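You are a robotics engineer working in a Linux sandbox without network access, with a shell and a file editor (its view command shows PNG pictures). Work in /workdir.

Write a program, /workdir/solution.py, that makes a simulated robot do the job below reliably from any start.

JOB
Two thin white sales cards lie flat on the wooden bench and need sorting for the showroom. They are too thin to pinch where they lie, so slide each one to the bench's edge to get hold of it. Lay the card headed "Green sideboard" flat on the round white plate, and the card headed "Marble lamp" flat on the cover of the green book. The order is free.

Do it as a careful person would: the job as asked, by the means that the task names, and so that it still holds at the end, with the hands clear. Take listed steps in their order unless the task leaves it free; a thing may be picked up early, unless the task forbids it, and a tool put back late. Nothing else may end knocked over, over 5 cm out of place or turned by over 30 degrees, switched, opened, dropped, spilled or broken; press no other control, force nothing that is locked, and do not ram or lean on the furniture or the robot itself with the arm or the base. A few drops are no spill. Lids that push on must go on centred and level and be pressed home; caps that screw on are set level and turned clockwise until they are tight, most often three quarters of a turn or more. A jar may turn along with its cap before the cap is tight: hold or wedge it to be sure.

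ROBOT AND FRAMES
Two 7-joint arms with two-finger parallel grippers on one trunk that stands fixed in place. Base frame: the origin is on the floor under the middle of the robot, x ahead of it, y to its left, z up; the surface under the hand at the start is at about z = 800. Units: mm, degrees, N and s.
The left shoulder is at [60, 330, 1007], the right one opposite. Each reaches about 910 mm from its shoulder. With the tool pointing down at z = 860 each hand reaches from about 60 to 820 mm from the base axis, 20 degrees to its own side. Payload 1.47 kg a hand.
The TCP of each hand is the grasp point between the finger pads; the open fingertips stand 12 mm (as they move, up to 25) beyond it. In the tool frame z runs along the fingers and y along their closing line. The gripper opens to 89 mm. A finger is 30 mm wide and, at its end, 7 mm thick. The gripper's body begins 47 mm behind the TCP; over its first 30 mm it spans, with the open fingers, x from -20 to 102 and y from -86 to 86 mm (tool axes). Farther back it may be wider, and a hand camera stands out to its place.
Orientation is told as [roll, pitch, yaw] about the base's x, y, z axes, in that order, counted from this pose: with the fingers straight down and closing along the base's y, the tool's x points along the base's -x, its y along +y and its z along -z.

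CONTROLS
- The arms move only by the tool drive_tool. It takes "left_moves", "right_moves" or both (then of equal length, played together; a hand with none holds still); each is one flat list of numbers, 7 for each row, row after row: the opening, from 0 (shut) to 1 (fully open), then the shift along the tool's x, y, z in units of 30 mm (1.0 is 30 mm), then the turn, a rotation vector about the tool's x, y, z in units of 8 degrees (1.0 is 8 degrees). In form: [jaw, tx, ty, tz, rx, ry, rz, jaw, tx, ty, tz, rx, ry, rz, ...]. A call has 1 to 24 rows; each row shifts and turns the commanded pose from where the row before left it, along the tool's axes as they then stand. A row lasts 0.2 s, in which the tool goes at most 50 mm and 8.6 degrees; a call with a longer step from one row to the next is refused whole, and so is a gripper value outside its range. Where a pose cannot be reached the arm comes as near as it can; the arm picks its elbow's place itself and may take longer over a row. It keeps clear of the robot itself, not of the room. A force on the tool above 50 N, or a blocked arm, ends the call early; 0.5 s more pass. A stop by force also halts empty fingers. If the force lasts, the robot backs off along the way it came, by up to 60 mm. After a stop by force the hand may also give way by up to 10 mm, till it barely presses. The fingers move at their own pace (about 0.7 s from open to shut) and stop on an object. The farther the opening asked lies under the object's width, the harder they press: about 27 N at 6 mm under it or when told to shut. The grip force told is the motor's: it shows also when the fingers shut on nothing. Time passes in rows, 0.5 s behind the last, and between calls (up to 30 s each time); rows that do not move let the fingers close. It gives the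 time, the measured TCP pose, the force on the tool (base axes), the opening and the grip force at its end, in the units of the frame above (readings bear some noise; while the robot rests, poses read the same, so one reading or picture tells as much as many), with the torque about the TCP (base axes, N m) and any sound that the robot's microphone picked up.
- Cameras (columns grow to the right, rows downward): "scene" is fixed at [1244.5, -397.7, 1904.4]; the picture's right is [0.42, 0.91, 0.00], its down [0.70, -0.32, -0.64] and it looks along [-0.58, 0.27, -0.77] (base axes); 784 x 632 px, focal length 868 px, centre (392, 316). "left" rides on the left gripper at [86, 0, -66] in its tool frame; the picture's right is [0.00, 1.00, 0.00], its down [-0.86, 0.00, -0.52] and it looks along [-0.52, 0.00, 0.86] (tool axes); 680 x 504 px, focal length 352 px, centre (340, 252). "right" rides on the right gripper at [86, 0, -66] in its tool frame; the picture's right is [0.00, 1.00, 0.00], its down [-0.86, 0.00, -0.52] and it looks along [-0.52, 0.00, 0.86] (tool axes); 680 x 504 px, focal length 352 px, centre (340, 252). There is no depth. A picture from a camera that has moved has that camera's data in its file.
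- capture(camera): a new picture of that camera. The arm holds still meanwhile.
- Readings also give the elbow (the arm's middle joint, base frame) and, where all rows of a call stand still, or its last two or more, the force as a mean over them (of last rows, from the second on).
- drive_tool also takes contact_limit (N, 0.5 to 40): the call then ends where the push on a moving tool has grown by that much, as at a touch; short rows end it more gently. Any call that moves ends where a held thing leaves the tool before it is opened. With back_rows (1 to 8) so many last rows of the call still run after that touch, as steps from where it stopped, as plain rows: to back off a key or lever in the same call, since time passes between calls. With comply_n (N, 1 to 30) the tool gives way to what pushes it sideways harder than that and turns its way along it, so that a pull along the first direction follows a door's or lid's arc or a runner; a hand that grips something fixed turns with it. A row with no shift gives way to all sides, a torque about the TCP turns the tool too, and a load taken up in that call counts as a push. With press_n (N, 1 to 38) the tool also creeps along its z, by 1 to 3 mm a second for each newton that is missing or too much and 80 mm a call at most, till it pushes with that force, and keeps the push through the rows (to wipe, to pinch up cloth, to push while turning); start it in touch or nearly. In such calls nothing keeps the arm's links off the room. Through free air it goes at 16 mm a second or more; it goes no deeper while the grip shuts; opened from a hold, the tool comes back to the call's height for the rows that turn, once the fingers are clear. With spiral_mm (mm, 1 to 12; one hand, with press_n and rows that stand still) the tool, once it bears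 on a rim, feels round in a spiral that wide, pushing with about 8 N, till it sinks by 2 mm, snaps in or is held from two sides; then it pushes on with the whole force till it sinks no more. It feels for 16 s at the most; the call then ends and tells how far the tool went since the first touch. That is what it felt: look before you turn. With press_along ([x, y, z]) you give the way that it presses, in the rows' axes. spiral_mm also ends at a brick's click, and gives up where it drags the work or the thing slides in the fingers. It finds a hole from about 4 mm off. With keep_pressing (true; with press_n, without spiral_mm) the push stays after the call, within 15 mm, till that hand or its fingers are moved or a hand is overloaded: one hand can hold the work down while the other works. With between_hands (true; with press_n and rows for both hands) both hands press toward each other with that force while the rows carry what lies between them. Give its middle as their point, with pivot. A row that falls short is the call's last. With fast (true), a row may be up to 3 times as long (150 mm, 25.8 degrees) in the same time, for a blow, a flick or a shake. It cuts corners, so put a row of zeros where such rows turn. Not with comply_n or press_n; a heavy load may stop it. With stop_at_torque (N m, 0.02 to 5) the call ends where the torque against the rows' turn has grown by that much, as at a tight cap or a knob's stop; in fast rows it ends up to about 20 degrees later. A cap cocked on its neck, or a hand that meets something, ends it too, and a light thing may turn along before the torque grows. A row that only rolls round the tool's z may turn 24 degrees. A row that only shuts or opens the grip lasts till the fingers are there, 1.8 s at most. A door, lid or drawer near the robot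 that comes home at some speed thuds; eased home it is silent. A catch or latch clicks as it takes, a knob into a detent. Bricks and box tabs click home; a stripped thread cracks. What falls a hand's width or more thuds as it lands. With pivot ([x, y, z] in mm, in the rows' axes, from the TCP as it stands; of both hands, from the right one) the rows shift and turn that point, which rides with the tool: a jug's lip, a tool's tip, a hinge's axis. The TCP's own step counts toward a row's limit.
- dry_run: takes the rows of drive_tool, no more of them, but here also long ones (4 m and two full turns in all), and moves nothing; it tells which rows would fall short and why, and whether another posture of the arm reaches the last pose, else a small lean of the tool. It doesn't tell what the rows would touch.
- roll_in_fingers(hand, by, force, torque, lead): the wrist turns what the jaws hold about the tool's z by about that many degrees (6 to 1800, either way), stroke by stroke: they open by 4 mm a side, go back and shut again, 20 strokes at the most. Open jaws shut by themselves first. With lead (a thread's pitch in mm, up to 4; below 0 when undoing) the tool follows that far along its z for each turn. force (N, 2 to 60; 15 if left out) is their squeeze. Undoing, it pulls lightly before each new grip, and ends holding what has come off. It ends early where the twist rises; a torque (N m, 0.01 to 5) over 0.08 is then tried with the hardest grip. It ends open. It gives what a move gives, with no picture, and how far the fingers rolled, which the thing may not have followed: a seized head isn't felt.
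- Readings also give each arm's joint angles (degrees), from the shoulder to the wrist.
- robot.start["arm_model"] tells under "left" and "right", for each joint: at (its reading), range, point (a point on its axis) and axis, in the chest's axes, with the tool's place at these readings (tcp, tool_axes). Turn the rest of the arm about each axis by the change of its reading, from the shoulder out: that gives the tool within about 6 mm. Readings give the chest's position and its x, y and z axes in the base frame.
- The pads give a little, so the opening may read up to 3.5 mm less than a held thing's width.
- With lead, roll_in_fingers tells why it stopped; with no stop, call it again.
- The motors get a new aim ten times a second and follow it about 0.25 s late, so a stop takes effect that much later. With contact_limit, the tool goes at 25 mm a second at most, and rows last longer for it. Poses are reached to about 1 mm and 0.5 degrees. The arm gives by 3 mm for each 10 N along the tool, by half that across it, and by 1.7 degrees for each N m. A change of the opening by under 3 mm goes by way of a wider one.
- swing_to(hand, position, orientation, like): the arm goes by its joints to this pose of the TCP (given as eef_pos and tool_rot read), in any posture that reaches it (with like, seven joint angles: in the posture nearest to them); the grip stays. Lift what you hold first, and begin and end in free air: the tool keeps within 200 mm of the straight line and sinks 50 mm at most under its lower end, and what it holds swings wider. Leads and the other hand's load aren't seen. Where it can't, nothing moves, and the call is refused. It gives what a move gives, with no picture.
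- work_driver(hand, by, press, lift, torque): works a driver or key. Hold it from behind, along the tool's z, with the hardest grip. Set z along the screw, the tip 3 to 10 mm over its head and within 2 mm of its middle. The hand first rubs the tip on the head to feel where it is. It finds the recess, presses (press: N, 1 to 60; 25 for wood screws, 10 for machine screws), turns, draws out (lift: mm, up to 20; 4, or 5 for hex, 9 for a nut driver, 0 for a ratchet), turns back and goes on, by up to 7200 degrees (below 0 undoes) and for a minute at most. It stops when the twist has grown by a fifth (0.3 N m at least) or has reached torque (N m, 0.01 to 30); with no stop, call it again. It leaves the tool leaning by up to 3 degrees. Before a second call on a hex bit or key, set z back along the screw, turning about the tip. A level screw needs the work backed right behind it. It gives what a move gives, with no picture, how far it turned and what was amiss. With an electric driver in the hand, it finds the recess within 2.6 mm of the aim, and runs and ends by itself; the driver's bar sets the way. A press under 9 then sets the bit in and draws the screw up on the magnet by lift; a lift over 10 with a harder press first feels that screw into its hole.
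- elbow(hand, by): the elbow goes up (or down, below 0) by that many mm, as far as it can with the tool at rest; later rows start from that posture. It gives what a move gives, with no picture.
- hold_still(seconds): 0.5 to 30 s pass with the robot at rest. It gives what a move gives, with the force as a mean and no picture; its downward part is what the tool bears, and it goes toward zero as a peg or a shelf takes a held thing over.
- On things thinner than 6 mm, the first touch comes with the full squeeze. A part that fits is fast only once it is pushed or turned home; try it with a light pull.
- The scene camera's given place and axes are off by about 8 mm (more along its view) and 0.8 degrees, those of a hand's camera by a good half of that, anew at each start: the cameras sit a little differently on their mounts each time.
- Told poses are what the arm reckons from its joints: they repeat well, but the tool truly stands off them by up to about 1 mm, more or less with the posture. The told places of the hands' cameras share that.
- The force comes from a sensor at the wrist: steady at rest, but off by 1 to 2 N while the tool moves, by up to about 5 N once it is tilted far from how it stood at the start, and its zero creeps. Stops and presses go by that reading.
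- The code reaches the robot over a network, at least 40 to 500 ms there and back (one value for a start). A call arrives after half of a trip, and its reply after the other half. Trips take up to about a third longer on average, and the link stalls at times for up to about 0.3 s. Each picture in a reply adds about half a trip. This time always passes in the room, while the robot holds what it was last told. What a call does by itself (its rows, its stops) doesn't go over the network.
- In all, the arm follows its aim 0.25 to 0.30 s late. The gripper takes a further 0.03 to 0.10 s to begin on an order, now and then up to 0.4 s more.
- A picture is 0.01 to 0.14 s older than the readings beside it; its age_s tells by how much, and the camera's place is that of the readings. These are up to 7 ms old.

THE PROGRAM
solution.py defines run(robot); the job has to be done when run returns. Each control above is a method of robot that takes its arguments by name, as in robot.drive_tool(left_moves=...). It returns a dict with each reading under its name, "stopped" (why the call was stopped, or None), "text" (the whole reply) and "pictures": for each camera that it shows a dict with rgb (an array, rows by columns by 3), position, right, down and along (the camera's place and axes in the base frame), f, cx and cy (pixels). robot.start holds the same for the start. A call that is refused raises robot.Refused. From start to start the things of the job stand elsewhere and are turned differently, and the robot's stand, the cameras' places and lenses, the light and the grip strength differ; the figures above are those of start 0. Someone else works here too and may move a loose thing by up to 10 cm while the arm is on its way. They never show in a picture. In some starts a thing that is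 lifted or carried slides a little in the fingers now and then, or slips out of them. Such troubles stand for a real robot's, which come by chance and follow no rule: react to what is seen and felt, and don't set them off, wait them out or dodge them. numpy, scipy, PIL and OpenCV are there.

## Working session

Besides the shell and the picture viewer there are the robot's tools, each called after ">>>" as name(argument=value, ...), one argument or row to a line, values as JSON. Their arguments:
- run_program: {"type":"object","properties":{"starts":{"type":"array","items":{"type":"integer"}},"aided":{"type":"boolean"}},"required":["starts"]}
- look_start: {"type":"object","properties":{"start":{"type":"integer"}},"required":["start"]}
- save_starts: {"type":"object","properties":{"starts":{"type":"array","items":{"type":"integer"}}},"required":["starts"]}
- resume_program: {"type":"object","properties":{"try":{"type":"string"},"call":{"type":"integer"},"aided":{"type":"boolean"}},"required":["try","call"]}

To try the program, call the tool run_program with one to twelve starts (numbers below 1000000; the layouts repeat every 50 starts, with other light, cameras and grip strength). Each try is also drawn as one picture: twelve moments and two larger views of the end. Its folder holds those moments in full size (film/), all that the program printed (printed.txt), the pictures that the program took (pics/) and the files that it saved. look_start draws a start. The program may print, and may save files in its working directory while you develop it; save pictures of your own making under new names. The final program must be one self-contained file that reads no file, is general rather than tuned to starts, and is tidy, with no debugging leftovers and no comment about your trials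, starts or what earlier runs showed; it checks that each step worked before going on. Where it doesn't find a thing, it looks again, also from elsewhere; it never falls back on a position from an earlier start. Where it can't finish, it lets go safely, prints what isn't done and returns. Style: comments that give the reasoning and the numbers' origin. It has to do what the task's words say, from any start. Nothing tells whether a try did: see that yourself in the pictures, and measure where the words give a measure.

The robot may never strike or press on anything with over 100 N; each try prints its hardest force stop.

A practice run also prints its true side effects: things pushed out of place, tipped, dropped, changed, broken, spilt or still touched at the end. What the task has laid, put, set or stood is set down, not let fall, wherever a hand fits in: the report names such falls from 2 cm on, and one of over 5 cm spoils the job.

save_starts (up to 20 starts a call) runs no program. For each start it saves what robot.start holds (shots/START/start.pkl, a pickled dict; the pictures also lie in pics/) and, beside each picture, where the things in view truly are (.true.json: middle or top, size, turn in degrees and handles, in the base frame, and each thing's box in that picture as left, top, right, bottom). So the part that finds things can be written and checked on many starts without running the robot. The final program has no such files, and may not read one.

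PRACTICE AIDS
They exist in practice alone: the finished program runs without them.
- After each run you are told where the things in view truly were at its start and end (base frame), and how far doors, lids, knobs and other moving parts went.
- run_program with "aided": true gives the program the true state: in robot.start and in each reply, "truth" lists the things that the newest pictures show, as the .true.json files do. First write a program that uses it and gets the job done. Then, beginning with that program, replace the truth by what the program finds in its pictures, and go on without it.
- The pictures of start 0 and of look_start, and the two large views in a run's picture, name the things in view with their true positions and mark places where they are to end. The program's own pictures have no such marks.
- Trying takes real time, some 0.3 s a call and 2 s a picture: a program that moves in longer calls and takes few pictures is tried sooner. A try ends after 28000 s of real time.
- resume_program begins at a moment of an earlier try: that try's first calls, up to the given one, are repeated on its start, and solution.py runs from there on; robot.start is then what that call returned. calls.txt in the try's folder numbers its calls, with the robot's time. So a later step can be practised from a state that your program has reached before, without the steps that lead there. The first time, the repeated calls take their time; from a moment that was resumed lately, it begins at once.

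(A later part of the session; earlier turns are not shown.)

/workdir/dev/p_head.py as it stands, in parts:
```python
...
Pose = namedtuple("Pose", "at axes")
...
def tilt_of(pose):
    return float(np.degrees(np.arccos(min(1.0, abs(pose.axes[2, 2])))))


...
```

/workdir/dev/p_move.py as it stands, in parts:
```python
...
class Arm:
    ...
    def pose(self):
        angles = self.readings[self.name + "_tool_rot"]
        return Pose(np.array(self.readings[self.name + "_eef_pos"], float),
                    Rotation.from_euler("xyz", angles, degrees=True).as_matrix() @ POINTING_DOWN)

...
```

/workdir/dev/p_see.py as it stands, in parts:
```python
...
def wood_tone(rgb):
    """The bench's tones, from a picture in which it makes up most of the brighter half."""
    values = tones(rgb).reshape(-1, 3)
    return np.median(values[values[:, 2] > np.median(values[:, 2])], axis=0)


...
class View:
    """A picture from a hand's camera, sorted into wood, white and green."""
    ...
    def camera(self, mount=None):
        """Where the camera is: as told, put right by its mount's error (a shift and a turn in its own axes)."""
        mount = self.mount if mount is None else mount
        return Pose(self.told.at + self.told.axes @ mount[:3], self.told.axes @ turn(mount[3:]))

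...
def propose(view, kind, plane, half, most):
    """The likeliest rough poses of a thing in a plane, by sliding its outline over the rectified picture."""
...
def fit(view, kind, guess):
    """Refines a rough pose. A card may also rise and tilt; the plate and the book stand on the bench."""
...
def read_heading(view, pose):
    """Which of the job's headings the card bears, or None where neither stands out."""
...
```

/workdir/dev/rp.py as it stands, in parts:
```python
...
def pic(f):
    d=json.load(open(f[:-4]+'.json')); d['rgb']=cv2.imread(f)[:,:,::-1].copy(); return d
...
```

```bash
cd /workdir && sed -n 231,530p dev/p_job.py; cat dev/p_dbg.py dev/x_drop.py
```

```text
            if apart(card.at, near_edge) < 70:
                # Seen in the same picture as the card, the edge shares any error with it.
                edge = find_edge(view, Pose(near_edge, self.edge.axes), (16, 130))
                if edge and abs((edge.at - near_edge) @ self.edge.axes[:, 0]) < 5:
                    self.edge = Pose(edge.at, self.edge.axes)
            while stops and stops[0](card)[1]:
                stops = stops[1:]
            if not stops:
                arm.lift(95)
                return
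            if apart(arm.pose.at, card.at + offset) > 9:
                self.press_on(arm, card, offset, axes)
                continue
            pull = level(stops[0](card)[0] - card.at)
            start = arm.pose.at
            unhindered = arm.drag(pull * min(1.0, 80 / np.linalg.norm(pull)))
            card = Pose(card.at + level(arm.pose.at - start), card.axes)
            if not unhindered:
                self.press_on(arm, card, offset, axes)
        raise Trouble(f'"{name}" does not follow the fingertips')

    def slide_to_edge(self, name, bends, along):
        def at_brink(card):
            goal = self.brink(card, along)
            across, aside, _ = (goal - card.at) @ self.edge.axes
            return goal, -4 < across < 2 and abs(aside) < 9

        # A line fitted elsewhere may be several mm off here, so the edge is measured where the card will cross it.
        spot = self.on_edge(along)
        view = self.look(spot + self.edge.axes[:, 0] * 50, 280, self.arm_for(self.things[name].at), 0, 0)
        edge = find_edge(view, Pose(spot, self.edge.axes), (30, 220))
        if not edge:
            raise Trouble("the bench's edge cannot be made out")
        self.edge = edge
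        stops = [lambda card, bend=bend: (bend, apart(card.at, bend) < 8) for bend in bends]
        self.slide(name, stops + [at_brink], self.edge.axes[:, 0] * PRESS_BEHIND)

    def slide_to(self, name, goal, within):
        self.slide(name, [lambda card: (goal, apart(card.at, goal) < within)], np.zeros(3))

    def free_place(self, name, near, axes):
        """The place on the front of the bench nearest to a point at which a card so turned has room."""
        rim = CARD_RIM @ axes[:, :2].T * [1, 1, 0]
        places = [self.edge.at + self.edge.axes @ (inward, y - self.edge.at[1], 0)
                  for inward in range(90, 330, 20) for y in range(-300, 401, 20)]
        return min(places, key=lambda p: apart(p, near) + 1000 * max(0.0, 20 - self.room(name, p + rim).min()))

    # ------------------------------------------------------------ pinching

    def pinch(self, name, arm):
        """Takes a card that stands out over the edge and lifts it over the bench."""
        card, watcher = self.things[name], self.other(arm)
        inward = self.edge.axes[:, 0]
        inside = (card.at - self.edge.at) @ inward
        on_edge = np.append((card.at - inward * inside)[:2], self.bench + 1)
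        axes = arm.jaws_level(PINCH_PITCH, yaw_of(inward))
        # The lower finger goes down 9 mm short of the card, counting a band 8 mm wider than itself.
        short = stands_out(card, -inward, FINGER_HALF_WIDTH + 8) - inside + 9
        ready = on_edge - inward * short - axes[:, 2] * TIP

        watcher.park()
        if arm.pose.at[2] > 1000:
            arm.move(Pose(on_edge + inward * 25 + UP * 130, camera_on_top(90, 0)))
        arm.gap = PINCH_GAP
        arm.move(Pose(on_edge - inward * 30 + UP * 130, axes), Pose(ready + UP * 60, axes))
        watcher.go_to_see(on_edge + inward * 70, 330, 80)
        arm.move(Pose(ready, axes), step=20)
        seen = detect(watcher.view(), "card", [card], (110, 110), 0.6)
        if not seen or apart(seen[0].pose.at, card.at) > 7:
            raise Trouble(f'"{name}" is no longer at the edge')

        # The lower fingertip feels for the bench's front; the upper one passes over the card.
        if not arm.move(Pose(ready + inward * (short + 8), axes), step=4, touch=3):
            raise Trouble("the lower finger did not find the bench's front")
        felt = (arm.pose.at + axes[:, 2] * TIP - on_edge) @ inward
        if felt < -8:
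            raise Trouble("the fingers met something short of the bench")
        # Level with the middle of the pads, the card is hardly levered when they shut.
        arm.move(Pose(ready + inward * (short + felt - 2) + UP * 2, axes))
        arm.set_gap(0.0)
        ahead, aside = (card.at + inward * felt - arm.pose.at) @ self.edge.axes[:, :2]
        tilt = turn(self.edge.axes[:, 1] * PINCH_PITCH)
        flat = turn(UP * yaw_of(card.axes[:, 0]))
        arm.held = Pose((tilt @ self.edge.axes @ (ahead, aside, 0)) @ axes, axes.T @ tilt @ flat)
        # Up past the edge, then in over the bench at once, so that a card that slips does not fall to the floor.
        at = arm.pose.at
        arm.move(Pose(at + UP * 16, axes), Pose(at + UP * 52 + inward * 45, axes), step=12)
        self.check_hold(name, arm, watcher.view())

    def check_hold(self, name, arm, view):
        """Measures how the card sits in the fingers."""
        at, axes = arm.pose
        expected = Pose(at + axes @ arm.held.at, axes @ arm.held.axes)
        normal = arm.face_up(axes)
        for card in detect(view, "card", [expected], (130, 130), 0.5):
            if abs((card.pose.at - at) @ normal) < 9 and card.pose.axes[:, 2] @ normal > np.cos(np.radians(7)):
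                # It lies in the pads' plane; only its place and turn within that plane are taken from the picture.
                middle = place(expected, view.on_plane(view.pixels(card.pose.at)[None], expected)[0])
                twist = yaw_of(card.pose.axes[:, 0] @ expected.axes)
                arm.held = Pose((middle - at) @ axes, arm.held.axes @ turn(UP * twist))
                return
        lying = self.lying_cards(view, expected.at, 260)
        if name in lying:
            arm.held, self.things[name] = None, lying[name].pose
            raise Trouble(f'"{name}" is not in the fingers')
        raise Trouble(f'"{name}" cannot be seen in the fingers')

    # ------------------------------------------------------------ laying down

    def ground(self, kind, point):
        """The height of the surface at a point of the plate, the book or the bench."""
        if kind == "plate":
            # The plate's bottom is 6 mm high and flat out to 66 mm; from there it rises evenly to the rim.
            return self.bench + np.interp(apart(point, self.things[kind].at), (66, 96), (6, TOP[kind]))
        return self.bench + TOP.get(kind, 0.0)

    def laying(self, arm, kind, middle, yaw):
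        """The tool's poses that lay the held card with its middle at a point: far end down, then the release."""
        rim = place(arm.held, CARD_RIM)
        far = rim[:, 2].max()
        near = rim[abs(rim[:, 0]) <= FINGER_HALF_WIDTH + 2, 2].min()  # the card's end that rests on the lower pad
        ahead = heading_to(yaw)
        height = self.bench + REST.get(kind, 0.0)
        # On a level surface the card skids on by about 4 mm as it comes down; the plate's slope stops it.
        skid = 0.0 if kind == "plate" else 4.0
        far_end = (np.append(middle[:2], height) + ahead * (far - arm.held.at[2] - skid)
                   - arm.jaws_level(0, yaw)[:, 0] * arm.held.at[0])

        # As flat as it can be with the opened knuckle 4 mm clear of whatever is under it.
        for pitch in np.arange(14.0, RAMP_PITCH):
            axes = arm.jaws_level(pitch, yaw)
            down = Pose(far_end + UP - axes[:, 2] * far, axes)
            knuckle = down.at - axes[:, 2] * KNUCKLE[0] - arm.face_up(axes) * KNUCKLE[1]
            under = [TOP[k] for k in TOP if k == kind or outside_by(k, self.things[k], knuckle) < 45]
            if knuckle[2] > self.bench + max(under, default=0.0) + 4:
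                break

        # The opened hand steepens and draws back so that the far end stays where it is while the near end
        # slides down the pad. The pad's lip is 5 mm over the fingertip's underside, which keeps 3 mm clear.
        axes = arm.jaws_level(RAMP_PITCH, yaw)
        length = far - near
        last = far_end - ahead * (length + 12)
        lip = max(self.ground(kind, last + axes[:, 0] * s * FINGER_HALF_WIDTH) for s in (-1, 1))
        lip = max(lip, height) + 8 - height
        release = []
        for on_pad in (min(TIP - near, 18.0), -10.0):
            rise = lip + max(on_pad, 0) * np.sin(np.radians(RAMP_PITCH))
            near_end = far_end - ahead * (np.sqrt(length ** 2 - rise ** 2) - min(on_pad, 0)) + UP * rise
            release.append(Pose(near_end + axes[:, 2] * (max(on_pad, 0) - TIP) + arm.face_up(axes) * PINCH_GAP / 2, axes))
        return down, release

    def laying_yaws(self, arm, kind, middle):
        """The directions from which the hand may lay the card, the best first.

        Pointing 20 to 75 degrees outward of the line from its shoulder, the wrist neither straightens nor runs
        out of turn; beyond 45 degrees it would cross the other arm. On the book the card should lie lengthwise."""
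        straight = arm.side * arm.bearing(middle)
        yaws = arm.side * np.arange(straight + 20, max(straight + 21, min(straight + 75, 46)), 3.0)

        def cost(yaw):
            awkward = abs(arm.side * yaw - straight - 35) / 10
            if kind != "book":
                return awkward
            card = Pose(middle, arm.jaws_level(0, yaw) @ arm.held.axes)
            return awkward + max(outside_by(kind, self.things[kind], corners(card)).max(), -22)

        return sorted(yaws, key=cost)

    def hover(self, arm, kind, middle):
        """Carries the card to just above where it is to lie. Gives the direction chosen."""
        # Low, so that a card that slips has no way to fall: its far end, and with it the knuckle, passes 8 mm
        # over the tallest thing within 100 mm (a card's half diagonal and a margin) of the way.
        way = np.linspace(arm.pose.at, middle, 20)
        tallest = max((TOP[k] for k in TOP if outside_by(k, self.things[k], way).min() < 100), default=0.0)
        for yaw in self.laying_yaws(arm, kind, middle)[::2][:5]:
            down, release = self.laying(arm, kind, middle, yaw)
            over = Pose(down.at + UP * (tallest + 8 - REST.get(kind, 0.0)), down.axes)
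            # The hand dips its fingers in the first 60 mm of the way, which lifts the knuckle.
            share = min(1.0, 60 / max(apart(arm.pose.at, over.at), 1.0))
            dipped = Pose(over.at + level(arm.pose.at - over.at) * (1 - share),
                          turn(UP * (yaw_of(arm.pose.axes[:, 2]) - yaw) * (1 - share)) @ over.axes)
            if arm.can_reach(dipped, over, down, *release):
                arm.move(dipped, over, step=30, turn_step=5)
                return yaw
        raise Trouble(f"the {kind} is out of reach")

    def set_down(self, arm, kind, middle, yaw):
        down, release = self.laying(arm, kind, middle, yaw)
        arm.move(Pose(down.at + UP * max(8.0, arm.pose.at[2] - down.at[2] - 5), down.axes), step=15)
        arm.move(down, step=5, touch=4)
        arm.held = None
        arm.set_gap(PINCH_GAP)
        arm.move(*release, step=4, turn_step=3)
        away = release[-1].at - heading_to(yaw) * 20
        arm.move(Pose(away + UP * 20, release[-1].axes), Pose(away + UP * 80, release[-1].axes), step=15)

    def lay(self, name, arm):
        """Lays the held card on its plate or book, once a look from above shows both where they were thought."""
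        kind, watcher = JOBS[name], self.other(arm)
        for _ in range(5):
            target = self.things[kind]
            # With its camera 460 mm up, the watching hand's fingers are above the working hand's wrist.
            watcher.go_to_see(self.plane(target.at, 0).at, 460, 110)
            yaw = self.hover(arm, kind, target.at)
            before = self.laying(arm, kind, target.at, yaw)[0]
            view = watcher.view()
            self.check_hold(name, arm, view)
            target = self.find_place(view, kind, target.at, 260, 0.4)
            if not target:
                raise Trouble(f"the {kind} cannot be seen under the card")
            self.things[kind] = target
            if apart(self.laying(arm, kind, target.at, yaw)[0].at, before.at) < 12:
                watcher.park()  # the working wrist is about to rise toward it
                self.set_down(arm, kind, target.at, yaw)
                return
        raise Trouble(f'"{name}" and the {kind} do not stay in line')

    # ------------------------------------------------------------ the whole

    def withdraw(self):
        """Gets both hands clear from wherever they are; a card that is still held is set down on the bench."""
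        for arm in sorted((self.left, self.right), key=lambda a: a.pose.at[2]):
            at, axes = arm.pose
            if at[2] < self.bench + 15 and abs(axes[2, 2]) < 0.4:  # at the edge, round a card
                arm.held = None
                arm.set_gap(PINCH_GAP)
                arm.drive(arm.rows([Pose(at - self.edge.axes[:, 0] * 50, axes)], 10, 8))
            if arm.held:
                self.other(arm).park()
                middle = self.free_place(self.carrying, self.edge.at * [1, 0, 1] + (130, 150 * arm.side, 0),
                                         arm.jaws_level(0, 0) @ arm.held.axes)
                self.set_down(arm, "bench", middle, self.hover(arm, "bench", middle))
                self.things[self.carrying] = Pose(middle, np.eye(3))
            at, axes = arm.pose
            if at[2] < self.bench + 120:
                arm.lift(self.bench + 130 - at[2])
        for arm in sorted((self.left, self.right), key=lambda a: -a.pose.at[2]):
            arm.park()

    def advance(self, names):
        """Does the next thing that one of these cards needs."""
        for name in names:
            if not self.lies_on_bench(name):
                card, kind = self.things[name], JOBS[name]
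                if outside_by(kind, self.things[kind], card.at) < -15 and self.nudges[name] < 3:
                    self.nudges[name] += 1
                    self.slide_to(name, self.things[kind].at, 4)
                else:
                    self.slide_to(name, self.free_place(name, card.at, card.axes), 10)
                return
        routes = {name: route for name in names if (route := self.route(name))}
        if not routes:
            raise Trouble("no card has a free way to the edge")
        name = min(routes, key=lambda name: routes[name][0])
        self.carrying, self.nudges[name] = name, 0
        self.slide_to_edge(name, *routes[name][1:])
        arm = self.carrier(name)
        self.pinch(name, arm)
        try:
            self.lay(name, arm)
        finally:
            at, axes = arm.pose
            self.things[name] = Pose(at + level(axes[:, 2]) * 60, np.eye(3))  # where to look for it first

    def work(self):
        """Gives the headings of the cards that could not be laid."""
        to_do, troubles = list(JOBS), 0
        for _ in range(20):
            try:
                self.withdraw()
                self.survey()
                if len(self.calibrated) < 2 and any(self.lies_on_bench(name) for name in JOBS):
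                    for arm in (self.left, self.right):
                        if arm not in self.calibrated:
                            self.calibrate(arm)
                    self.survey()
                to_do = [name for name in JOBS if not self.is_laid(name)]
                if not to_do:
                    break
                self.advance(to_do)
            except (Trouble, self.robot.Refused) as trouble:
                print("Looking again:", trouble)
                troubles += 1
                if troubles >= 10:
                    break
        return to_do


def run(robot):
    job = Job(robot)
    not_laid = job.work()
    try:
        job.withdraw()
    except (Trouble, robot.Refused) as trouble:
        print("The hands could not be parked:", trouble)
    for name, kind in JOBS.items():
        print(f'NOT DONE: "{name}" is not on the {kind}.' if name in not_laid else f'"{name}" lies on the {kind}.')


# ================= development logging (not part of the final program)
import pickle as _pk, functools as _ft
np.set_printoptions(precision=1, suppress=True)
_NM={'Green sideboard':'sideboard sales card','Marble lamp':'lamp sales card','book':'dark linen book','plate':'side plate'}
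_T={}; _LOG=[]
class _Spy:
    def __init__(s,r): s._r=r; s.start=r.start; s.Refused=r.Refused; s.n=0
    def __getattr__(s,k):
        f=getattr(s._r,k)
        def g(**kw):
            s.n+=1
            r=f(**kw)
            for t in r.get('truth') or []: _T[t['name']]=t
            if k=='capture': _LOG.append((s.n,kw['camera'],dict(_T),{a.name:a.mount.copy() for a in (_J[0].left,_J[0].right)}))
            elif k=='dry_run':
                if 'every row' not in r['text']: print(f'    [{s.n}] dry:',r['text'][:170])
            else:
                h=kw.get('hand') or ('left' if 'left_moves' in kw else 'right')
                print(f"    [{s.n}] t={r['time_s']} {k[:5]} {h[0]} {r[h+'_eef_pos']} F={r[h+'_wrist_force']} w={r[h+'_width']} q={np.round(r[h+'_joint angles']).astype(int).tolist()} el={np.round(r[h+'_elbow']).astype(int).tolist()} {(r['stopped'] or '')[:100]}")
            return r
        return g
def _cmp(name,pose):
    t=_T.get(_NM[name]); y=yaw_of(pose.axes[:,0])
    if not t: return f"{name[:5]} {pose.at} y{y:.0f} t{tilt_of(pose):.1f}"
    c=np.array(t['centre']); c[2]=t['foot_top_z'][1] if name in TOP else c[2]
    return f"{name[:5]} {pose.at} err {pose.at-c}"+('' if name=='plate' else f" yerr {(y-t['yaw']+90)%180-90:.1f} tilt {tilt_of(pose):.1f}/{t['tilt']}")
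_J=[]
def _wrap(name,after):
    f=getattr(Job,name)
    @_ft.wraps(f)
    def g(self,*a,**k):
        print(f'> {name}',*[x if isinstance(x,(str,int,float)) else getattr(x,'name','') for x in a])
        r=f(self,*a,**k)
        if after: print('= '+name,after(self,a,r))
        return r
    setattr(Job,name,g)
_wrap('survey',lambda s,a,r:' | '.join(_cmp(k,v) for k,v in s.things.items())+f' | edge {s.edge.at} {yaw_of(s.edge.axes[:,0]):.1f}')
_wrap('calibrate',lambda s,a,r:f'{a[0].mount.round(2).tolist()} bench {s.bench:.1f}')
_wrap('slide',lambda s,a,r:_cmp(a[0],s.things[a[0]])+f' edge {s.edge.at}')
_wrap('check_hold',lambda s,a,r:f'held {a[1].held.at} '+_cmp(a[0],Pose(a[1].pose.at+a[1].pose.axes@a[1].held.at,a[1].pose.axes@a[1].held.axes)))
_wrap('hover',lambda s,a,r:f'yaw {r:.0f}')
_wrap('set_down',lambda s,a,r:_cmp(a[1],s.things[a[1]]) if a[1] in TOP else '')
_wrap('pinch',None); _wrap('withdraw',None)
_init=Job.__init__
def _i(self,r): _J.append(self); _init(self,r)
Job.__init__=_i
_run=run
def run(robot):
    try: _run(_Spy(robot))
    finally: _pk.dump(_LOG,open('log.pkl','wb'))
    print('\n'.join([' '*100]*22))

# fault injection: the first carry of each card lets go of it so many mm short of the target
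_SHORT={}
_done=set(); _mv=Arm.move
def _move(self,*goals,**k):
    if self.held and k.get('turn_step')==5 and len(goals)==2 and self.name not in _done:
        _done.add(self.name)
        key=int(abs(self.robot.start['left_eef_pos'][0]*10+self.robot.start['right_eef_pos'][1]*10))
        options=_OPTIONS
        short=options[(key+(self.name=='left')*3)%len(options)]
        a,b=goals; d=apart(a.at,b.at); f=max(0,1-short/d)
        _mv(self,a,Pose(a.at+(b.at-a.at)*f,b.axes),**k)
        self.set_gap(40.0); self.set_gap(0.0); self.held=None
        print('Looking INJECTED drop',self.name,short)
        raise Trouble('the card slipped out of the fingers')
    return _mv(self,*goals,**k)
Arm.move=_move
_OPTIONS=[0,40,75,105,135,170,400]
```

>>> run_program(
  starts=[65],
)

```text
start 65: the program ran to its end; ended at 1412 s after 834 calls; force stops 0; side effects: none; picture: runs/020_start65/film.png
truly, at the start (base frame, mm): sideboard sales card middle [525.0, 115.0, 800.0], turned -179.0 degrees; side plate middle [726.0, 224.0, 810.0], turned 0.0 degrees; lamp sales card middle [457.0, -140.0, 800.0], turned -49.0 degrees; dark linen book middle [676.0, -191.0, 814.0], turned 68.0 degrees; left cabinet door middle [856.0, 115.0, 1000.0], turned to 0.0 degrees (shut 0.0, open 100.0)
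truly, at the end (base frame, mm): sideboard sales card middle [725.0, 224.0, 809.0], turned -153.0 degrees; side plate middle [726.0, 224.0, 810.0], turned 0.0 degrees; lamp sales card middle [683.0, -184.0, 828.0], turned -99.0 degrees; dark linen book middle [676.0, -191.0, 814.0], turned 68.0 degrees; kitchen scale tare button middle [629.0, -465.0, 819.0], slid to -0.0 (shut 0.0, open 2.0)
truly, parts that move: left cabinet door turns from 0 (shut) to 100 (open) degrees: 0 at the start, 0 to 0 on the way, 0 at the end; kitchen scale tare button slides from 0 (shut) to 2 (open) mm: -0 at the start, -0 to -0 on the way, -0 at the end; ink pad lid turns from 0 (shut) to 175 (open) degrees: -0 at the start, -0 to -0 on the way, -0 at the end; right cabinet door turns from 0 (shut) to 100 (open) degrees: 0 at the start, 0 to 0 on the way, 0 at the end; furniture polish spray trigger turns from 0 (shut) to 20 (open) degrees: -0 at the start, -0 to -0 on the way, -0 at the end
Looking again: not found: Green sideboard
Looking again: not found: Green sideboard
Looking again: not found: Green sideboard
Looking again: not found: Green sideboard
Looking again: not found: Green sideboard
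Looking again: not found: Green sideboard
Looking again: not found: Green sideboard
Looking again: not found: Green sideboard
Looking again: not found: Green sideboard
Looking again: not found: Green sideboard
NOT DONE: "Green sideboard" is not on the plate.
"Marble lamp" lies on the book.
```

```bash
cd /workdir && ls runs/020_start65 runs/020_start65/pics | head -60; ls runs/020_start65/pics | wc -l; sed -n 1,400p runs/020_start65/calls.txt | cut -c1-130 | grep -n capture | head -70; cat dev/rp.py dev/t_layers.py
```

```text
runs/020_start65:
calls.txt
film
film.png
pics
printed.txt
solution.py

runs/020_start65/pics:
000_left.json
000_left.png
000_right.json
000_right.png
000_scene.json
000_scene.png
009_left.json
009_left.png
014_right.json
014_right.png
018_right.json
018_right.png
023_left.json
023_left.png
028_right.json
028_right.png
033_left.json
033_left.png
037_left.json
037_left.png
040_left.json
040_left.png
045_right.json
045_right.png
049_right.json
049_right.png
052_right.json
052_right.png
058_left.json
058_left.png
062_left.json
062_left.png
068_right.json
068_right.png
072_right.json
072_right.png
075_right.json
075_right.png
080_right.json
080_right.png
087_right.json
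087_right.png
092_right.json
092_right.png
099_left.json
099_left.png
105_left.json
105_left.png
111_left.json
111_left.png
124_left.json
434
7:7 16.2 s capture
11:11 23.2 s capture
14:14 26.9 s capture
18:18 33.6 s capture
22:22 40.5 s capture
26:26 47.5 s capture
29:29 51.0 s capture
32:32 55.1 s capture
36:36 61.3 s capture
39:39 65.0 s capture
42:42 69.3 s capture
47:47 77.0 s capture
50:50 81.5 s capture
55:55 90.0 s capture
58:58 94.5 s capture
61:61 97.1 s capture
64:64 103.0 s capture
69:69 118.7 s capture
73:73 129.1 s capture
79:79 141.6 s capture
84:84 151.9 s capture
89:89 159.6 s capture
100:100 183.1 s capture
104:104 190.1 s capture
108:108 197.4 s capture
111:111 202.6 s capture
114:114 205.4 s capture
117:117 211.9 s capture
122:122 227.7 s capture
127:127 243.4 s capture
130:130 250.2 s capture
136:136 263.5 s capture
141:141 272.9 s capture
146:146 281.6 s capture
157:157 306.2 s capture
161:161 314.1 s capture
165:165 322.3 s capture
168:168 327.4 s capture
173:173 335.0 s capture
177:177 341.8 s capture
180:180 345.3 s capture
184:184 352.4 s capture
188:188 358.4 s capture
192:192 364.1 s capture
196:196 371.1 s capture
199:199 374.8 s capture
202:202 378.6 s capture
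205:205 383.2 s capture
208:208 387.9 s capture
213:213 396.9 s capture
217:217 403.6 s capture
221:221 409.7 s capture
225:225 416.9 s capture
229:229 425.6 s capture
233:233 432.8 s capture
236:236 437.2 s capture
241:241 444.9 s capture
245:245 452.7 s capture
248:248 456.1 s capture
252:252 463.4 s capture
256:256 469.5 s capture
260:260 475.1 s capture
264:264 481.9 s capture
267:267 486.3 s capture
270:270 490.1 s capture
273:273 494.7 s capture
276:276 498.4 s capture
281:281 508.0 s capture
285:285 514.3 s capture
289:289 520.4 s capture
# replay helper: views of a run
import sys,json,glob,pickle,os
exec(open('dev/p_head.py').read()+open('dev/p_see.py').read())
np.set_printoptions(precision=1,suppress=True,linewidth=200)
def pic(f):
    d=json.load(open(f[:-4]+'.json')); d['rgb']=cv2.imread(f)[:,:,::-1].copy(); return d
def views(run):
    log=pickle.load(open(run+'/log.pkl','rb'))
    fs=[f for f in sorted(glob.glob(run+'/pics/*.png')) if not os.path.basename(f).startswith('000')]
    assert len(fs)==len(log),(len(fs),len(log))
    wood={c:wood_tone(pic(f'{run}/pics/000_{c}.png')['rgb']) for c in ('left','right')}
    out=[]
    for f,(n,c,T,m) in zip(fs,log):
        p=pic(f); v=View(p,wood[c],m[c]); v.file=f; v.n=n; v.cam=c; v.T=T; v.rgb=p['rgb']; v.final=log[-1][3][c]; out.append(v)
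    return out
exec(open('dev/rp.py').read())
run=sys.argv[1]; want=sys.argv[2:]
ims=[]
for v in views(run):
    if os.path.basename(v.file)[:3] in want or 'n%d'%v.n in want:
        lay=(np.dstack([v.white,v.green,v.wood])*255).astype(np.uint8)
        im=np.hstack([v.rgb[:,:,::-1],lay]).copy(); cv2.putText(im,os.path.basename(v.file),(5,20),0,0.7,(0,0,255),2)
        ims.append(cv2.resize(im,None,fx=0.6,fy=0.6,interpolation=cv2.INTER_AREA))
if len(ims)%2: ims.append(ims[0]*0)
cv2.imwrite('dev/a.jpg',np.vstack([np.hstack(ims[i:i+2]) for i in range(0,len(ims),2)]))
```

View /workdir/runs/020_start65/film.png

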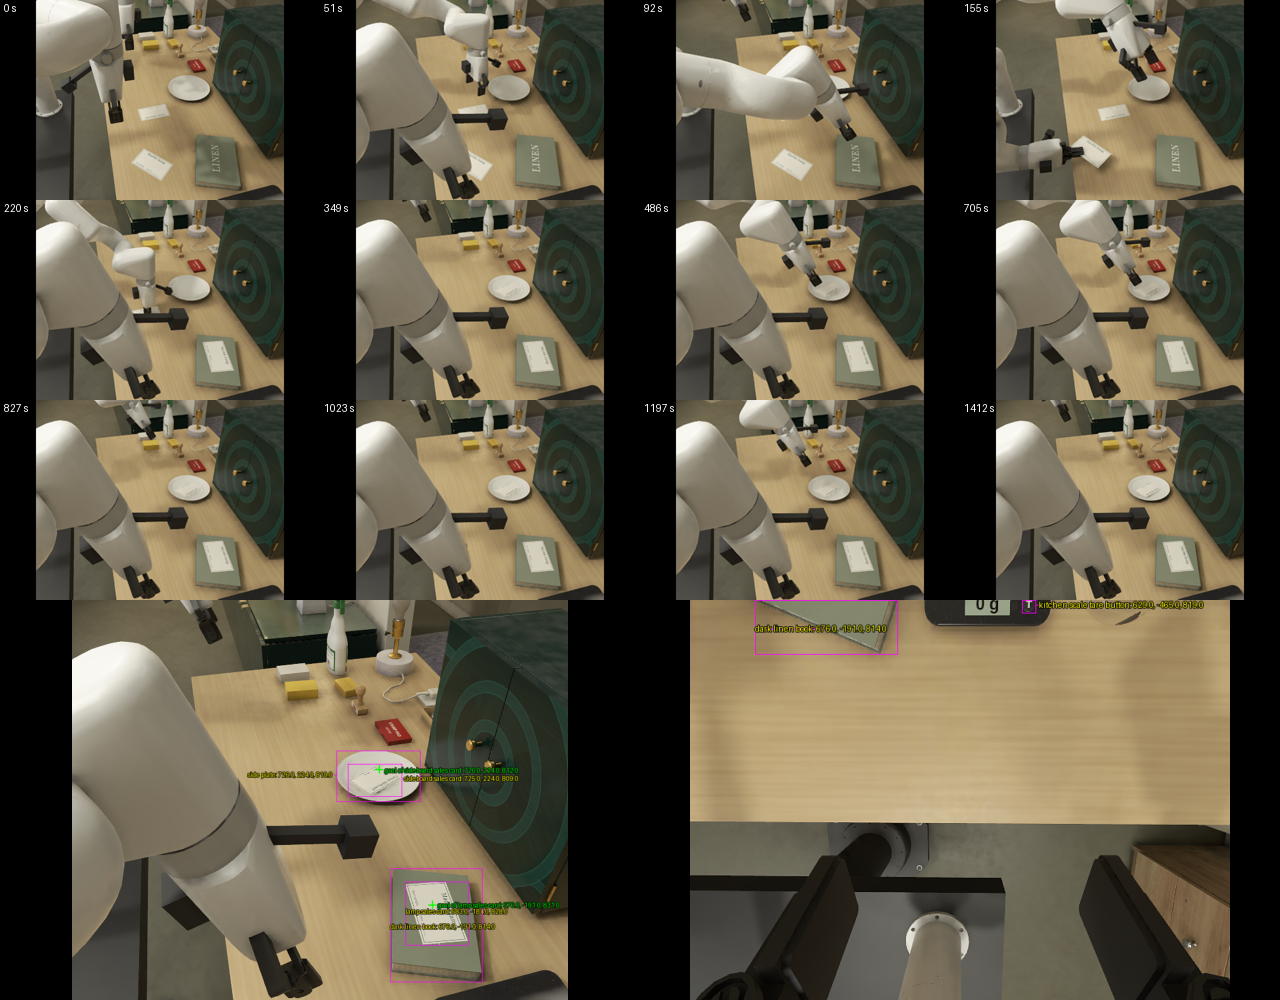

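```bash
cd /workdir && ls runs/020_start65/pics/*.png | sed -n 38,52p; cat > dev/t_one.py <<'EOF'
# t_one.py RUN picnum... : what the card detector makes of pictures (no log.pkl needed)
exec(open('dev/rp.py').read())
run=sys.argv[1]
wood={c:wood_tone(pic(f'{run}/pics/000_{c}.png')['rgb']) for c in ('left','right')}
ims=[]
for n in sys.argv[2:]:
    f=glob.glob(f'{run}/pics/{n}_*.png')[0]; c=f.split('_')[-1][:-4]
    p=pic(f); v=View(p,wood[c],np.zeros(6))
    cam=v.camera(); pt=cam.at+cam.axes[:,2]*(800-cam.at[2])/cam.axes[2,2]
    im=p['rgb'][:,:,::-1].copy()
    print(f,'cam',cam.at,'wood',wood[c].round(2).tolist())
    for h in (3,22):
        pl=Pose(np.array([pt[0],pt[1],800+h]),np.eye(3))
        for g in propose(v,'card',pl,np.array([330.,330]),4):
            ft=fit(v,'card',g); print('  ',h,g.at,'->',ft.pose.at,f'tilt {tilt_of(ft.pose):.1f} seen {ft.seen:.2f}',read_heading(v,ft.pose))
            for q in ft.pixels: cv2.circle(im,tuple(np.rint(q).astype(int)),1,(0,0,255),-1)
    lay=(np.dstack([v.white,v.green,v.wood])*255).astype(np.uint8)
    ims.append(np.hstack([im,lay]))
cv2.imwrite('dev/a.jpg',np.vstack(ims))
EOF
```

```text
runs/020_start65/pics/190_left.png
runs/020_start65/pics/195_right.png
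runs/020_start65/pics/199_left.png
runs/020_start65/pics/202_left.png
runs/020_start65/pics/208_right.png
runs/020_start65/pics/212_left.png
runs/020_start65/pics/215_left.png
runs/020_start65/pics/220_right.png
runs/020_start65/pics/224_left.png
runs/020_start65/pics/228_right.png
runs/020_start65/pics/233_left.png
runs/020_start65/pics/236_left.png
runs/020_start65/pics/239_left.png
runs/020_start65/pics/242_left.png
runs/020_start65/pics/245_left.png
```

```bash
cd /workdir && python3 dev/t_one.py runs/020_start65 190 199 202
```

```text
runs/020_start65/pics/190_left.png cam [ 632.1  199.6 1120.7] wood [0.4399999976158142, 0.09000000357627869, 4.96999979019165]
   3 [720.9 219.2 803. ] -> [723.6 222.3 817.4] tilt 1.9 seen 0.78 Green sideboard
   3 [692.9 205.2 803. ] -> [691.3 206.3 817.6] tilt 5.3 seen 0.59 None
   3 [742.9 231.2 803. ] -> [738.1 230.8 819.2] tilt 12.6 seen 0.53 Green sideboard
   3 [686.9 229.2 803. ] -> [686.2 230.6 807.2] tilt 4.9 seen 0.41 None
   22 [720.9 221.2 822. ] -> [723.6 222.3 817.2] tilt 1.8 seen 0.78 Green sideboard
   22 [692.9 207.2 822. ] -> [691.8 207.  845.4] tilt 21.2 seen 0.60 None
   22 [742.9 233.2 822. ] -> [738.4 230.  835.6] tilt 17.0 seen 0.51 Green sideboard
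   22 [688.9 233.2 822. ] -> [687.2 235.4 829.2] tilt 2.5 seen 0.39 None
runs/020_start65/pics/199_left.png cam [ 680.5  220.7 1041.8] wood [0.4399999976158142, 0.09000000357627869, 4.96999979019165]
   3 [715.1 222.8 803. ] -> [714.3 219.8 786.2] tilt 15.4 seen 0.58 None
   3 [685.1 208.8 803. ] -> [689.6 206.5 811.8] tilt 23.9 seen 0.47 None
   3 [737.1 234.8 803. ] -> [738.  233.  781.2] tilt 16.7 seen 0.40 None
   3 [709.1 188.8 803. ] -> [709.2 188.3 787.7] tilt 3.5 seen 0.46 None
   22 [723.1 222.8 822. ] -> [723.8 221.7 815.5] tilt 1.9 seen 0.78 Green sideboard
   22 [691.1 206.8 822. ] -> [690.  205.1 815.7] tilt 3.9 seen 0.59 None
   22 [745.1 232.8 822. ] -> [747.  233.6 813.9] tilt 2.8 seen 0.49 Green sideboard
   22 [689.1 232.8 822. ] -> [689.2 236.3 829.4] tilt 1.4 seen 0.41 None
runs/020_start65/pics/202_left.png cam [ 380.1  150.7 1141.4] wood [0.4399999976158142, 0.09000000357627869, 4.96999979019165]
```

View /workdir/dev/a.jpg

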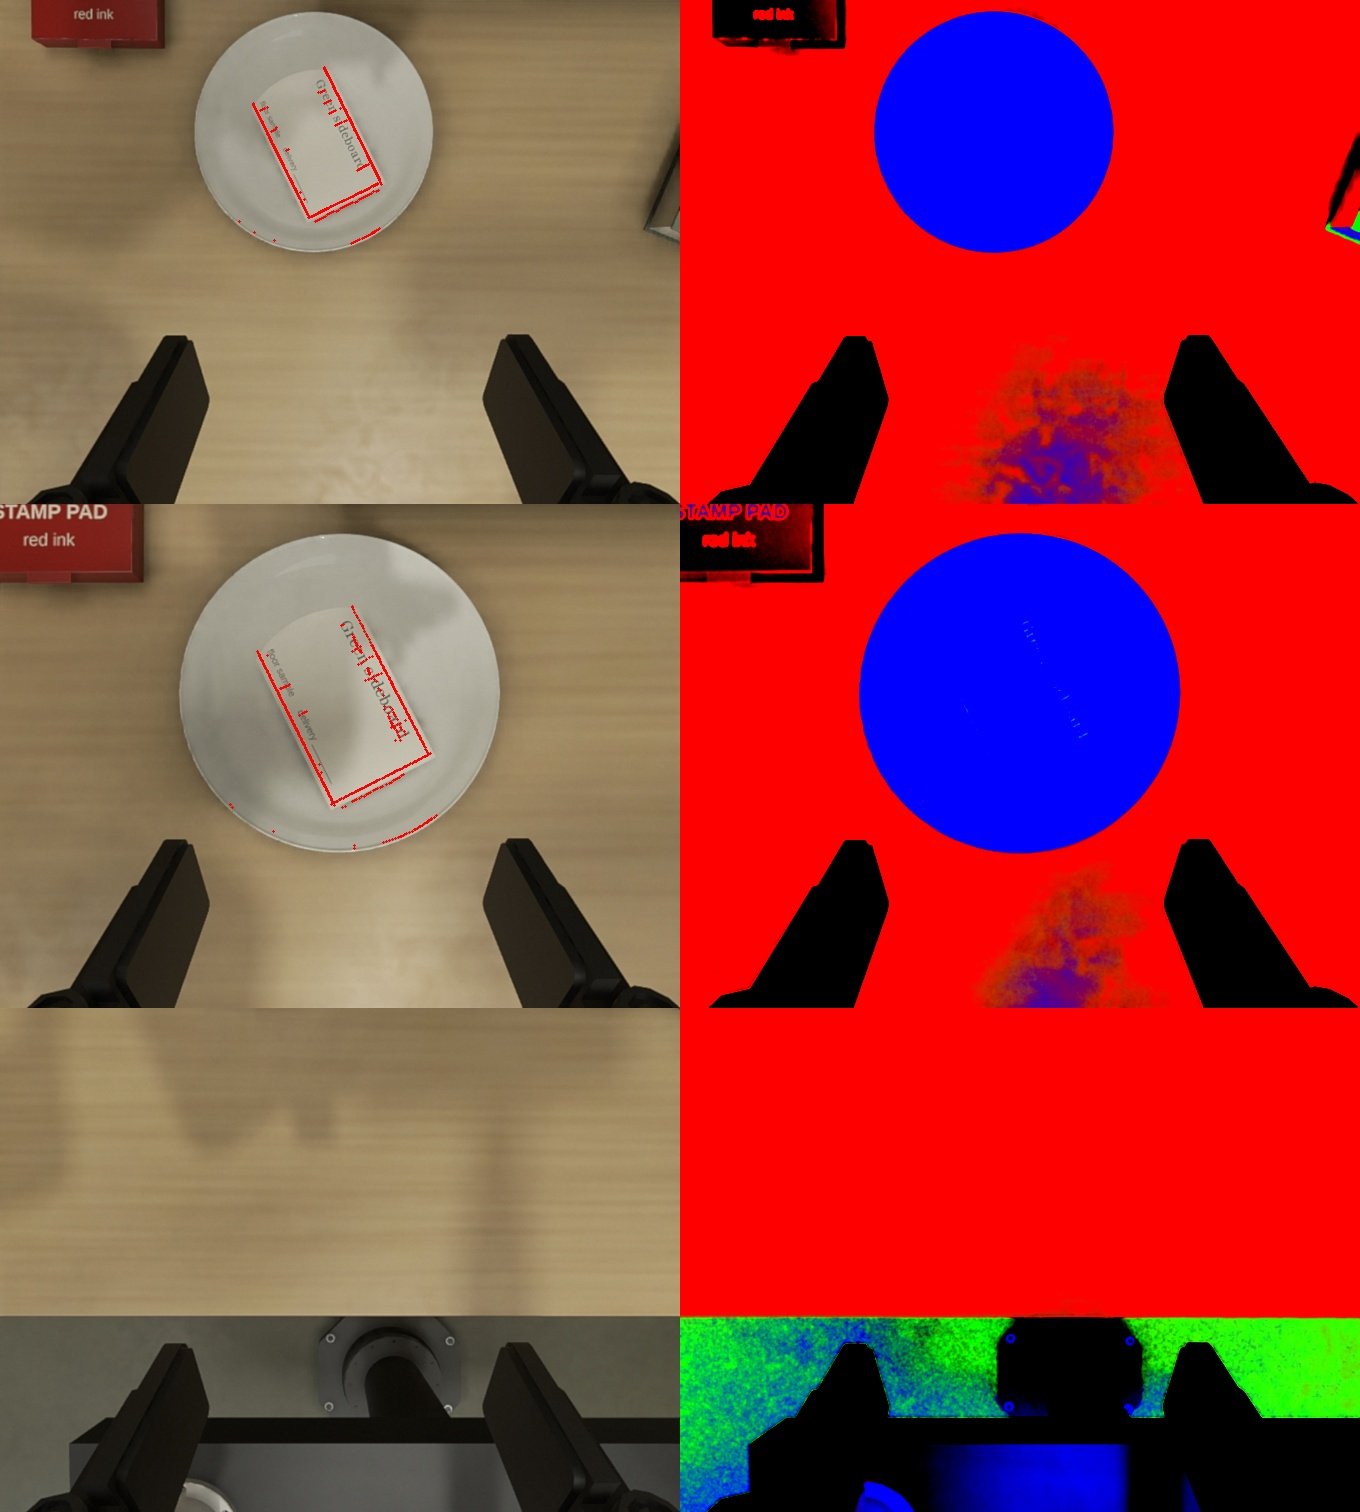

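```bash
cd /workdir
for s in 15 16; do echo == $s; grep -v '^    \[' runs/019_start$s/printed.txt | grep -v '^ *$' | cut -c1-260 | head -70; done
```

```text
== 15
> withdraw
> survey
= survey Green [521.6 114.6 804.9] err [-3.4 -0.4  4.9] yerr 0.0 tilt 1.4/0 | Marbl [ 450.3 -139.5  793. ] err [-6.7  0.5 -7. ] yerr 0.3 tilt 2.1/0 | plate [722.8 222.6 827.6] err [-3.2 -1.4  7.6] | book [ 668.8 -189.4  817.6] err [ -7.2   1.6 -10.4] yerr -0.0
> calibrate left
= calibrate [-1.6, 0.01, 3.57, 0.1, 0.07, 0.09] bench 800.7
> calibrate right
= calibrate [-0.44, -6.62, -6.95, 0.19, -0.03, -0.01] bench 800.2
> survey
= survey Marbl [ 454.8 -136.6  801.1] err [-2.2  3.4  1.1] yerr -0.1 tilt 0.8/0 | Green [523.8 115.7 801.7] err [-1.2  0.7  1.7] yerr -0.1 tilt 2.0/0 | plate [724.6 224.6 820.2] err [-1.4  0.6  0.2] | book [ 676.5 -189.   824.8] err [ 0.5  2.  -3.2] yerr -0.1 
> slide Marble lamp  
Looking again: "Marble lamp" is not under the fingertips
> withdraw
> survey
= survey Green [523.8 115.8 802.3] err [-1.2  0.8  2.3] yerr 0.0 tilt 2.3/0 | Marbl [ 390.2 -190.4  800.5] err [1.2 2.6 0.5] yerr -0.7 tilt 2.4/0 | plate [724.4 224.6 820.2] err [-1.6  0.6  0.2] | book [ 676.8 -188.3  824.9] err [ 0.8  2.7 -3.1] yerr 0.0 tilt 
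> slide Marble lamp  
= slide Marbl [ 344.1 -106.2  799. ] err [ 1.1  1.8 -1. ] yerr 0.1 tilt 0.4/0 edge [ 320.6 -118.8  800.2]
> pinch Marble lamp right
> check_hold Marble lamp right 
= check_hold held [-0.4 -0.  47.4] Marbl [ 388.5 -107.6  849.2] err [-0.5  0.4  0.2] yerr 0.2 tilt 9.6/10
> hover right book 
Looking INJECTED drop right 400
Looking again: the card slipped out of the fingers
> withdraw
> survey
= survey Marbl [ 406.4 -101.5  803.4] err [0.4 4.5 3.4] yerr -0.5 tilt 0.8/0 | Green [524.7 115.8 802. ] err [-0.3  0.8  2. ] yerr 0.1 tilt 1.8/0 | plate [724.4 224.6 820.2] err [-1.6  0.6  0.2] | book [ 676.8 -189.3  824.9] err [ 0.8  1.7 -3.1] yerr -0.1 tilt
> slide Marble lamp  
= slide Marbl [ 334.  -105.   798.8] err [ 1.   1.  -1.2] yerr -0.7 tilt 0.5/0 edge [ 317.8 -205.1  800.2]
> pinch Marble lamp right
> check_hold Marble lamp right 
= check_hold held [-0.1  0.  37.3] Marbl [ 377.5 -105.   852.4] err [-0.5  1.   0.4] yerr 0.1 tilt 8.6/9
> hover right book 
= hover yaw -22
> check_hold Marble lamp right 
= check_hold held [-0.3  0.  35.7] Marbl [ 677.2 -188.2  856.7] err [-0.8  1.8  0.7] yerr -0.1 tilt 28.1/28
> set_down right book  -22.148600053961708
= set_down book [ 675.8 -189.6  822.4] err [-0.2  1.4 -5.6] yerr -0.1 tilt 0.0/0
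> withdraw
> survey
= survey Green [524.3 115.  802.1] err [-0.7  0.   2.1] yerr -0.1 tilt 2.3/0 | Marbl [ 676.3 -190.4  827.3] err [ 0.3  2.6 -0.7] yerr 0.1 tilt 2.1/0 | book [ 676.4 -188.8  823.9] err [ 0.4  2.2 -4.1] yerr -0.0 tilt 0.0/0 | plate [724.4 224.5 820.5] err [-1.6  
> slide Green sideboard  
= slide Green [351.3 104.6 800. ] err [ 0.3 -0.4  0. ] yerr -0.9 tilt 1.0/0 edge [318.3 110.  800.2]
> pinch Green sideboard left
> check_hold Green sideboard left 
= check_hold held [-0.7 -0.  57.6] Green [397.9 106.1 848.9] err [ 0.9  1.1 -0.1] yerr -0.3 tilt 9.4/9
> hover left plate 
Looking INJECTED drop left 75
Looking again: the card slipped out of the fingers
> withdraw
> survey
= survey Green [640.9 195.4 821.8] err [-1.1  0.4  1.8] yerr -0.1 tilt 10.8/9 | plate [723.8 223.5 820.2] err [-2.2 -0.5  0.2] | Marbl [ 677.5 -190.   829.6] err [1.5 3.  1.6] yerr 0.1 tilt 2.9/0 | book [ 677.5 -188.3  825.3] err [ 1.5  2.7 -2.7] yerr -0.1 til
> slide Green sideboard  
Looking again: "Green sideboard" is not under the fingertips
> withdraw
> survey
= survey Green [622.6 184.9 819.9] err [-0.4  1.9  2.9] yerr 0.1 tilt 16.8/16 | Marbl [ 676.8 -190.9  828.6] err [0.8 2.1 0.6] yerr 0.1 tilt 1.7/0 | book [ 676.7 -189.1  824.5] err [ 0.7  1.9 -3.5] yerr -0.1 tilt 0.0/0 | plate [724.2 223.4 820.2] err [-1.8 -0.
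> slide Green sideboard  
Looking again: "Green sideboard" is not under the fingertips
> withdraw
> survey
= survey Green [613.1 178.6 817.8] err [-0.9  0.6  2.8] yerr -0.6 tilt 15.1/14 | Marbl [ 676.9 -190.2  829.4] err [0.9 2.8 1.4] yerr 0.0 tilt 2.7/0 | book [ 676.8 -188.6  825.4] err [ 0.8  2.4 -2.6] yerr -0.0 tilt 0.0/0 | plate [723.8 224.8 820.2] err [-1.2 -0
> slide Green sideboard  
Looking again: "Green sideboard" is not under the fingertips
> withdraw
> survey
= survey Green [604.1 175.6 814.8] err [-1.9  0.6  0.8] yerr -0.7 tilt 13.8/12 | Marbl [ 676.5 -190.6  827.8] err [ 0.5  2.4 -0.2] yerr 0.1 tilt 2.0/0 | book [ 676.5 -188.8  823.8] err [ 0.5  2.2 -4.2] yerr -0.0 tilt 0.0/0 | plate [724.2 225.7 820.2] err [-1.8
> slide Green sideboard  
Looking again: "Green sideboard" is not under the fingertips
> withdraw
> survey
= survey Green [596.7 173.  814. ] err [-2.3  0.   1. ] yerr 0.1 tilt 13.8/11 | Marbl [ 676.9 -190.8  828.8] err [0.9 2.2 0.8] yerr -0.0 tilt 2.0/0 | book [ 676.8 -189.1  824.7] err [ 0.8  1.9 -3.3] yerr -0.1 tilt 0.0/0 | plate [724.1 226.8 820.2] err [-1.9  0
== 16
> withdraw
> survey
= survey Green [398.1 172.4 804.5] err [ 1.1 -1.6  4.5] yerr -0.3 tilt 2.4/0 | Marbl [ 353.6 -159.   797.6] err [-1.4  1.  -2.4] yerr -0.1 tilt 2.1/0 | plate [717.9 194.4 821.8] err [ 1.9 -1.6  1.8] | book [569.3 -75.2 821.3] err [-1.7  0.8 -6.7] yerr -0.4 til
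> calibrate left
= calibrate [0.65, 1.19, 3.13, -0.11, -0.23, -0.09] bench 800.4
> calibrate right
= calibrate [0.23, -2.79, -3.42, -0.14, 0.01, 0.07] bench 800.5
> survey
= survey Green [396.5 173.4 801.2] err [-0.5 -0.6  1.2] yerr 0.1 tilt 2.2/0 | Marbl [ 355.1 -159.6  800.7] err [0.1 0.4 0.7] yerr -0.1 tilt 2.0/0 | plate [715.  195.3 820.5] err [-1.  -0.7  0.5] | book [570.9 -75.9 824.7] err [-0.1  0.1 -3.3] yerr -0.4 tilt 0.
> slide Marble lamp  
= slide Marbl [ 332.5 -122.3  798.7] err [-0.5  0.7 -1.3] yerr 0.1 tilt 0.3/0 edge [ 317.5 -218.7  800.5]
> pinch Marble lamp right
> check_hold Marble lamp right 
= check_hold held [-0.8  0.  37.5] Marbl [ 377.6 -123.5  852.4] err [-0.4 -0.5  0.4] yerr 0.2 tilt 8.7/9
> hover right book 
Looking INJECTED drop right 135
Looking again: the card slipped out of the fingers
> withdraw
> survey
= survey Green [396.1 173.4 801.2] err [-0.9 -0.6  1.2] yerr 0.1 tilt 2.2/0 | Marbl [ 438.6 -127.8  823.3] err [-0.4  0.2  2.3] yerr 0.3 tilt 20.8/20 | plate [715.  195.4 820.5] err [-1.  -0.6  0.5] | book [571.  -75.8 824.9] err [-0.   0.2 -3.1] yerr -0.4 til
> slide Marble lamp  
Looking again: "Marble lamp" is not under the fingertips
> withdraw
> survey
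= survey Green [396.3 173.4 801.2] err [-0.7 -0.6  1.2] yerr 0.0 tilt 2.2/0 | Marbl [ 437.9 -129.9  823. ] err [-1.1  0.1  2. ] yerr -0.4 tilt 20.7/19 | plate [715.1 195.3 820.5] err [-0.9 -0.7  0.5] | book [570.9 -76.  824.8] err [-0.1  0.  -3.2] yerr -0.4 ti
> slide Marble lamp  
Looking again: "Marble lamp" is not under the fingertips
> withdraw
> survey
= survey Green [396.1 173.3 801.1] err [-0.9 -0.7  1.1] yerr 0.1 tilt 2.2/0 | Marbl [ 438.1 -131.   822.6] err [0.1 0.  1.6] yerr -0.4 tilt 20.2/19 | plate [715.3 195.3 820.5] err [-0.7 -0.7  0.5] | book [571.  -75.8 824.8] err [-0.   0.2 -3.2] yerr -0.4 tilt 
> slide Marble lamp  
Looking again: "Marble lamp" is not under the fingertips
> withdraw
> survey
= survey Green [396.4 173.3 801.1] err [-0.6 -0.7  1.1] yerr 0.1 tilt 2.2/0 | Marbl [ 437.9 -132.8  822.2] err [-1.1  0.2  1.2] yerr -0.4 tilt 20.0/19 | plate [715.  195.5 820.5] err [-1.  -0.5  0.5] | book [571.6 -75.8 825.1] err [ 0.6  0.2 -2.9] yerr -0.4 ti
> slide Marble lamp  
Looking again: "Marble lamp" is not under the fingertips
> withdraw
> survey
= survey Green [396.2 173.2 801.1] err [-0.8 -0.8  1.1] yerr 0.0 tilt 2.3/0 | Marbl [ 437.7 -134.4  822. ] err [-0.3  0.6  2. ] yerr -0.1 tilt 19.7/18 | plate [715.2 195.2 820.5] err [-0.8 -0.8  0.5] | book [571.1 -75.6 824.3] err [ 0.1  0.4 -3.7] yerr -0.4 ti
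> slide Marble lamp  
Looking again: "Marble lamp" is not under the fingertips
> withdraw
> survey
= survey Green [396.4 173.4 801.1] err [-0.6 -0.6  1.1] yerr 0.0 tilt 2.1/0 | Marbl [ 437.3 -136.   821.3] err [-0.7 -0.   1.3] yerr -0.2 tilt 19.3/18 | plate [714.8 195.2 820.5] err [-1.2 -0.8  0.5] | book [571.3 -75.8 824.6] err [ 0.3  0.2 -3.4] yerr -0.4 ti
> slide Marble lamp  
Looking again: "Marble lamp" is not under the fingertips
> withdraw
> survey
= survey Green [396.4 173.5 801.3] err [-0.6 -0.5  1.3] yerr 0.1 tilt 2.1/0 | Marbl [ 437.4 -137.4  821. ] err [-0.6  0.6  1. ] yerr -0.1 tilt 19.0/18 | plate [715.1 195.3 820.5] err [-0.9 -0.7  0.5] | book [571.2 -75.8 824.6] err [ 0.2  0.2 -3.4] yerr -0.4 ti
> slide Marble lamp  
Looking again: "Marble lamp" is not under the fingertips
> withdraw
> survey
= survey Green [396.3 173.2 801.1] err [-0.7 -0.8  1.1] yerr 0.1 tilt 2.2/0 | Marbl [ 437.9 -138.3  821.2] err [-0.1 -0.3  2.2] yerr 0.2 tilt 19.1/18 | plate [715.2 195.1 820.5] err [-0.8 -0.9  0.5] | book [571.4 -75.5 824.5] err [ 0.4  0.5 -3.5] yerr -0.4 til
> slide Marble lamp  
Looking again: "Marble lamp" is not under the fingertips
> withdraw
> survey
= survey Green [396.1 173.6 801. ] err [-0.9 -0.4  1. ] yerr 0.1 tilt 2.2/0 | Marbl [ 437.3 -139.8  820.6] err [-0.7  0.2  1.6] yerr 0.2 tilt 18.6/17 | plate [715.2 195.3 820.5] err [-0.8 -0.7  0.5] | book [571.3 -75.5 824.9] err [ 0.3  0.5 -3.1] yerr -0.4 til
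> slide Marble lamp  
Looking again: "Marble lamp" is not under the fingertips
> withdraw
NOT DONE: "Green sideboard" is not on the plate.
NOT DONE: "Marble lamp" is not on the book.
```

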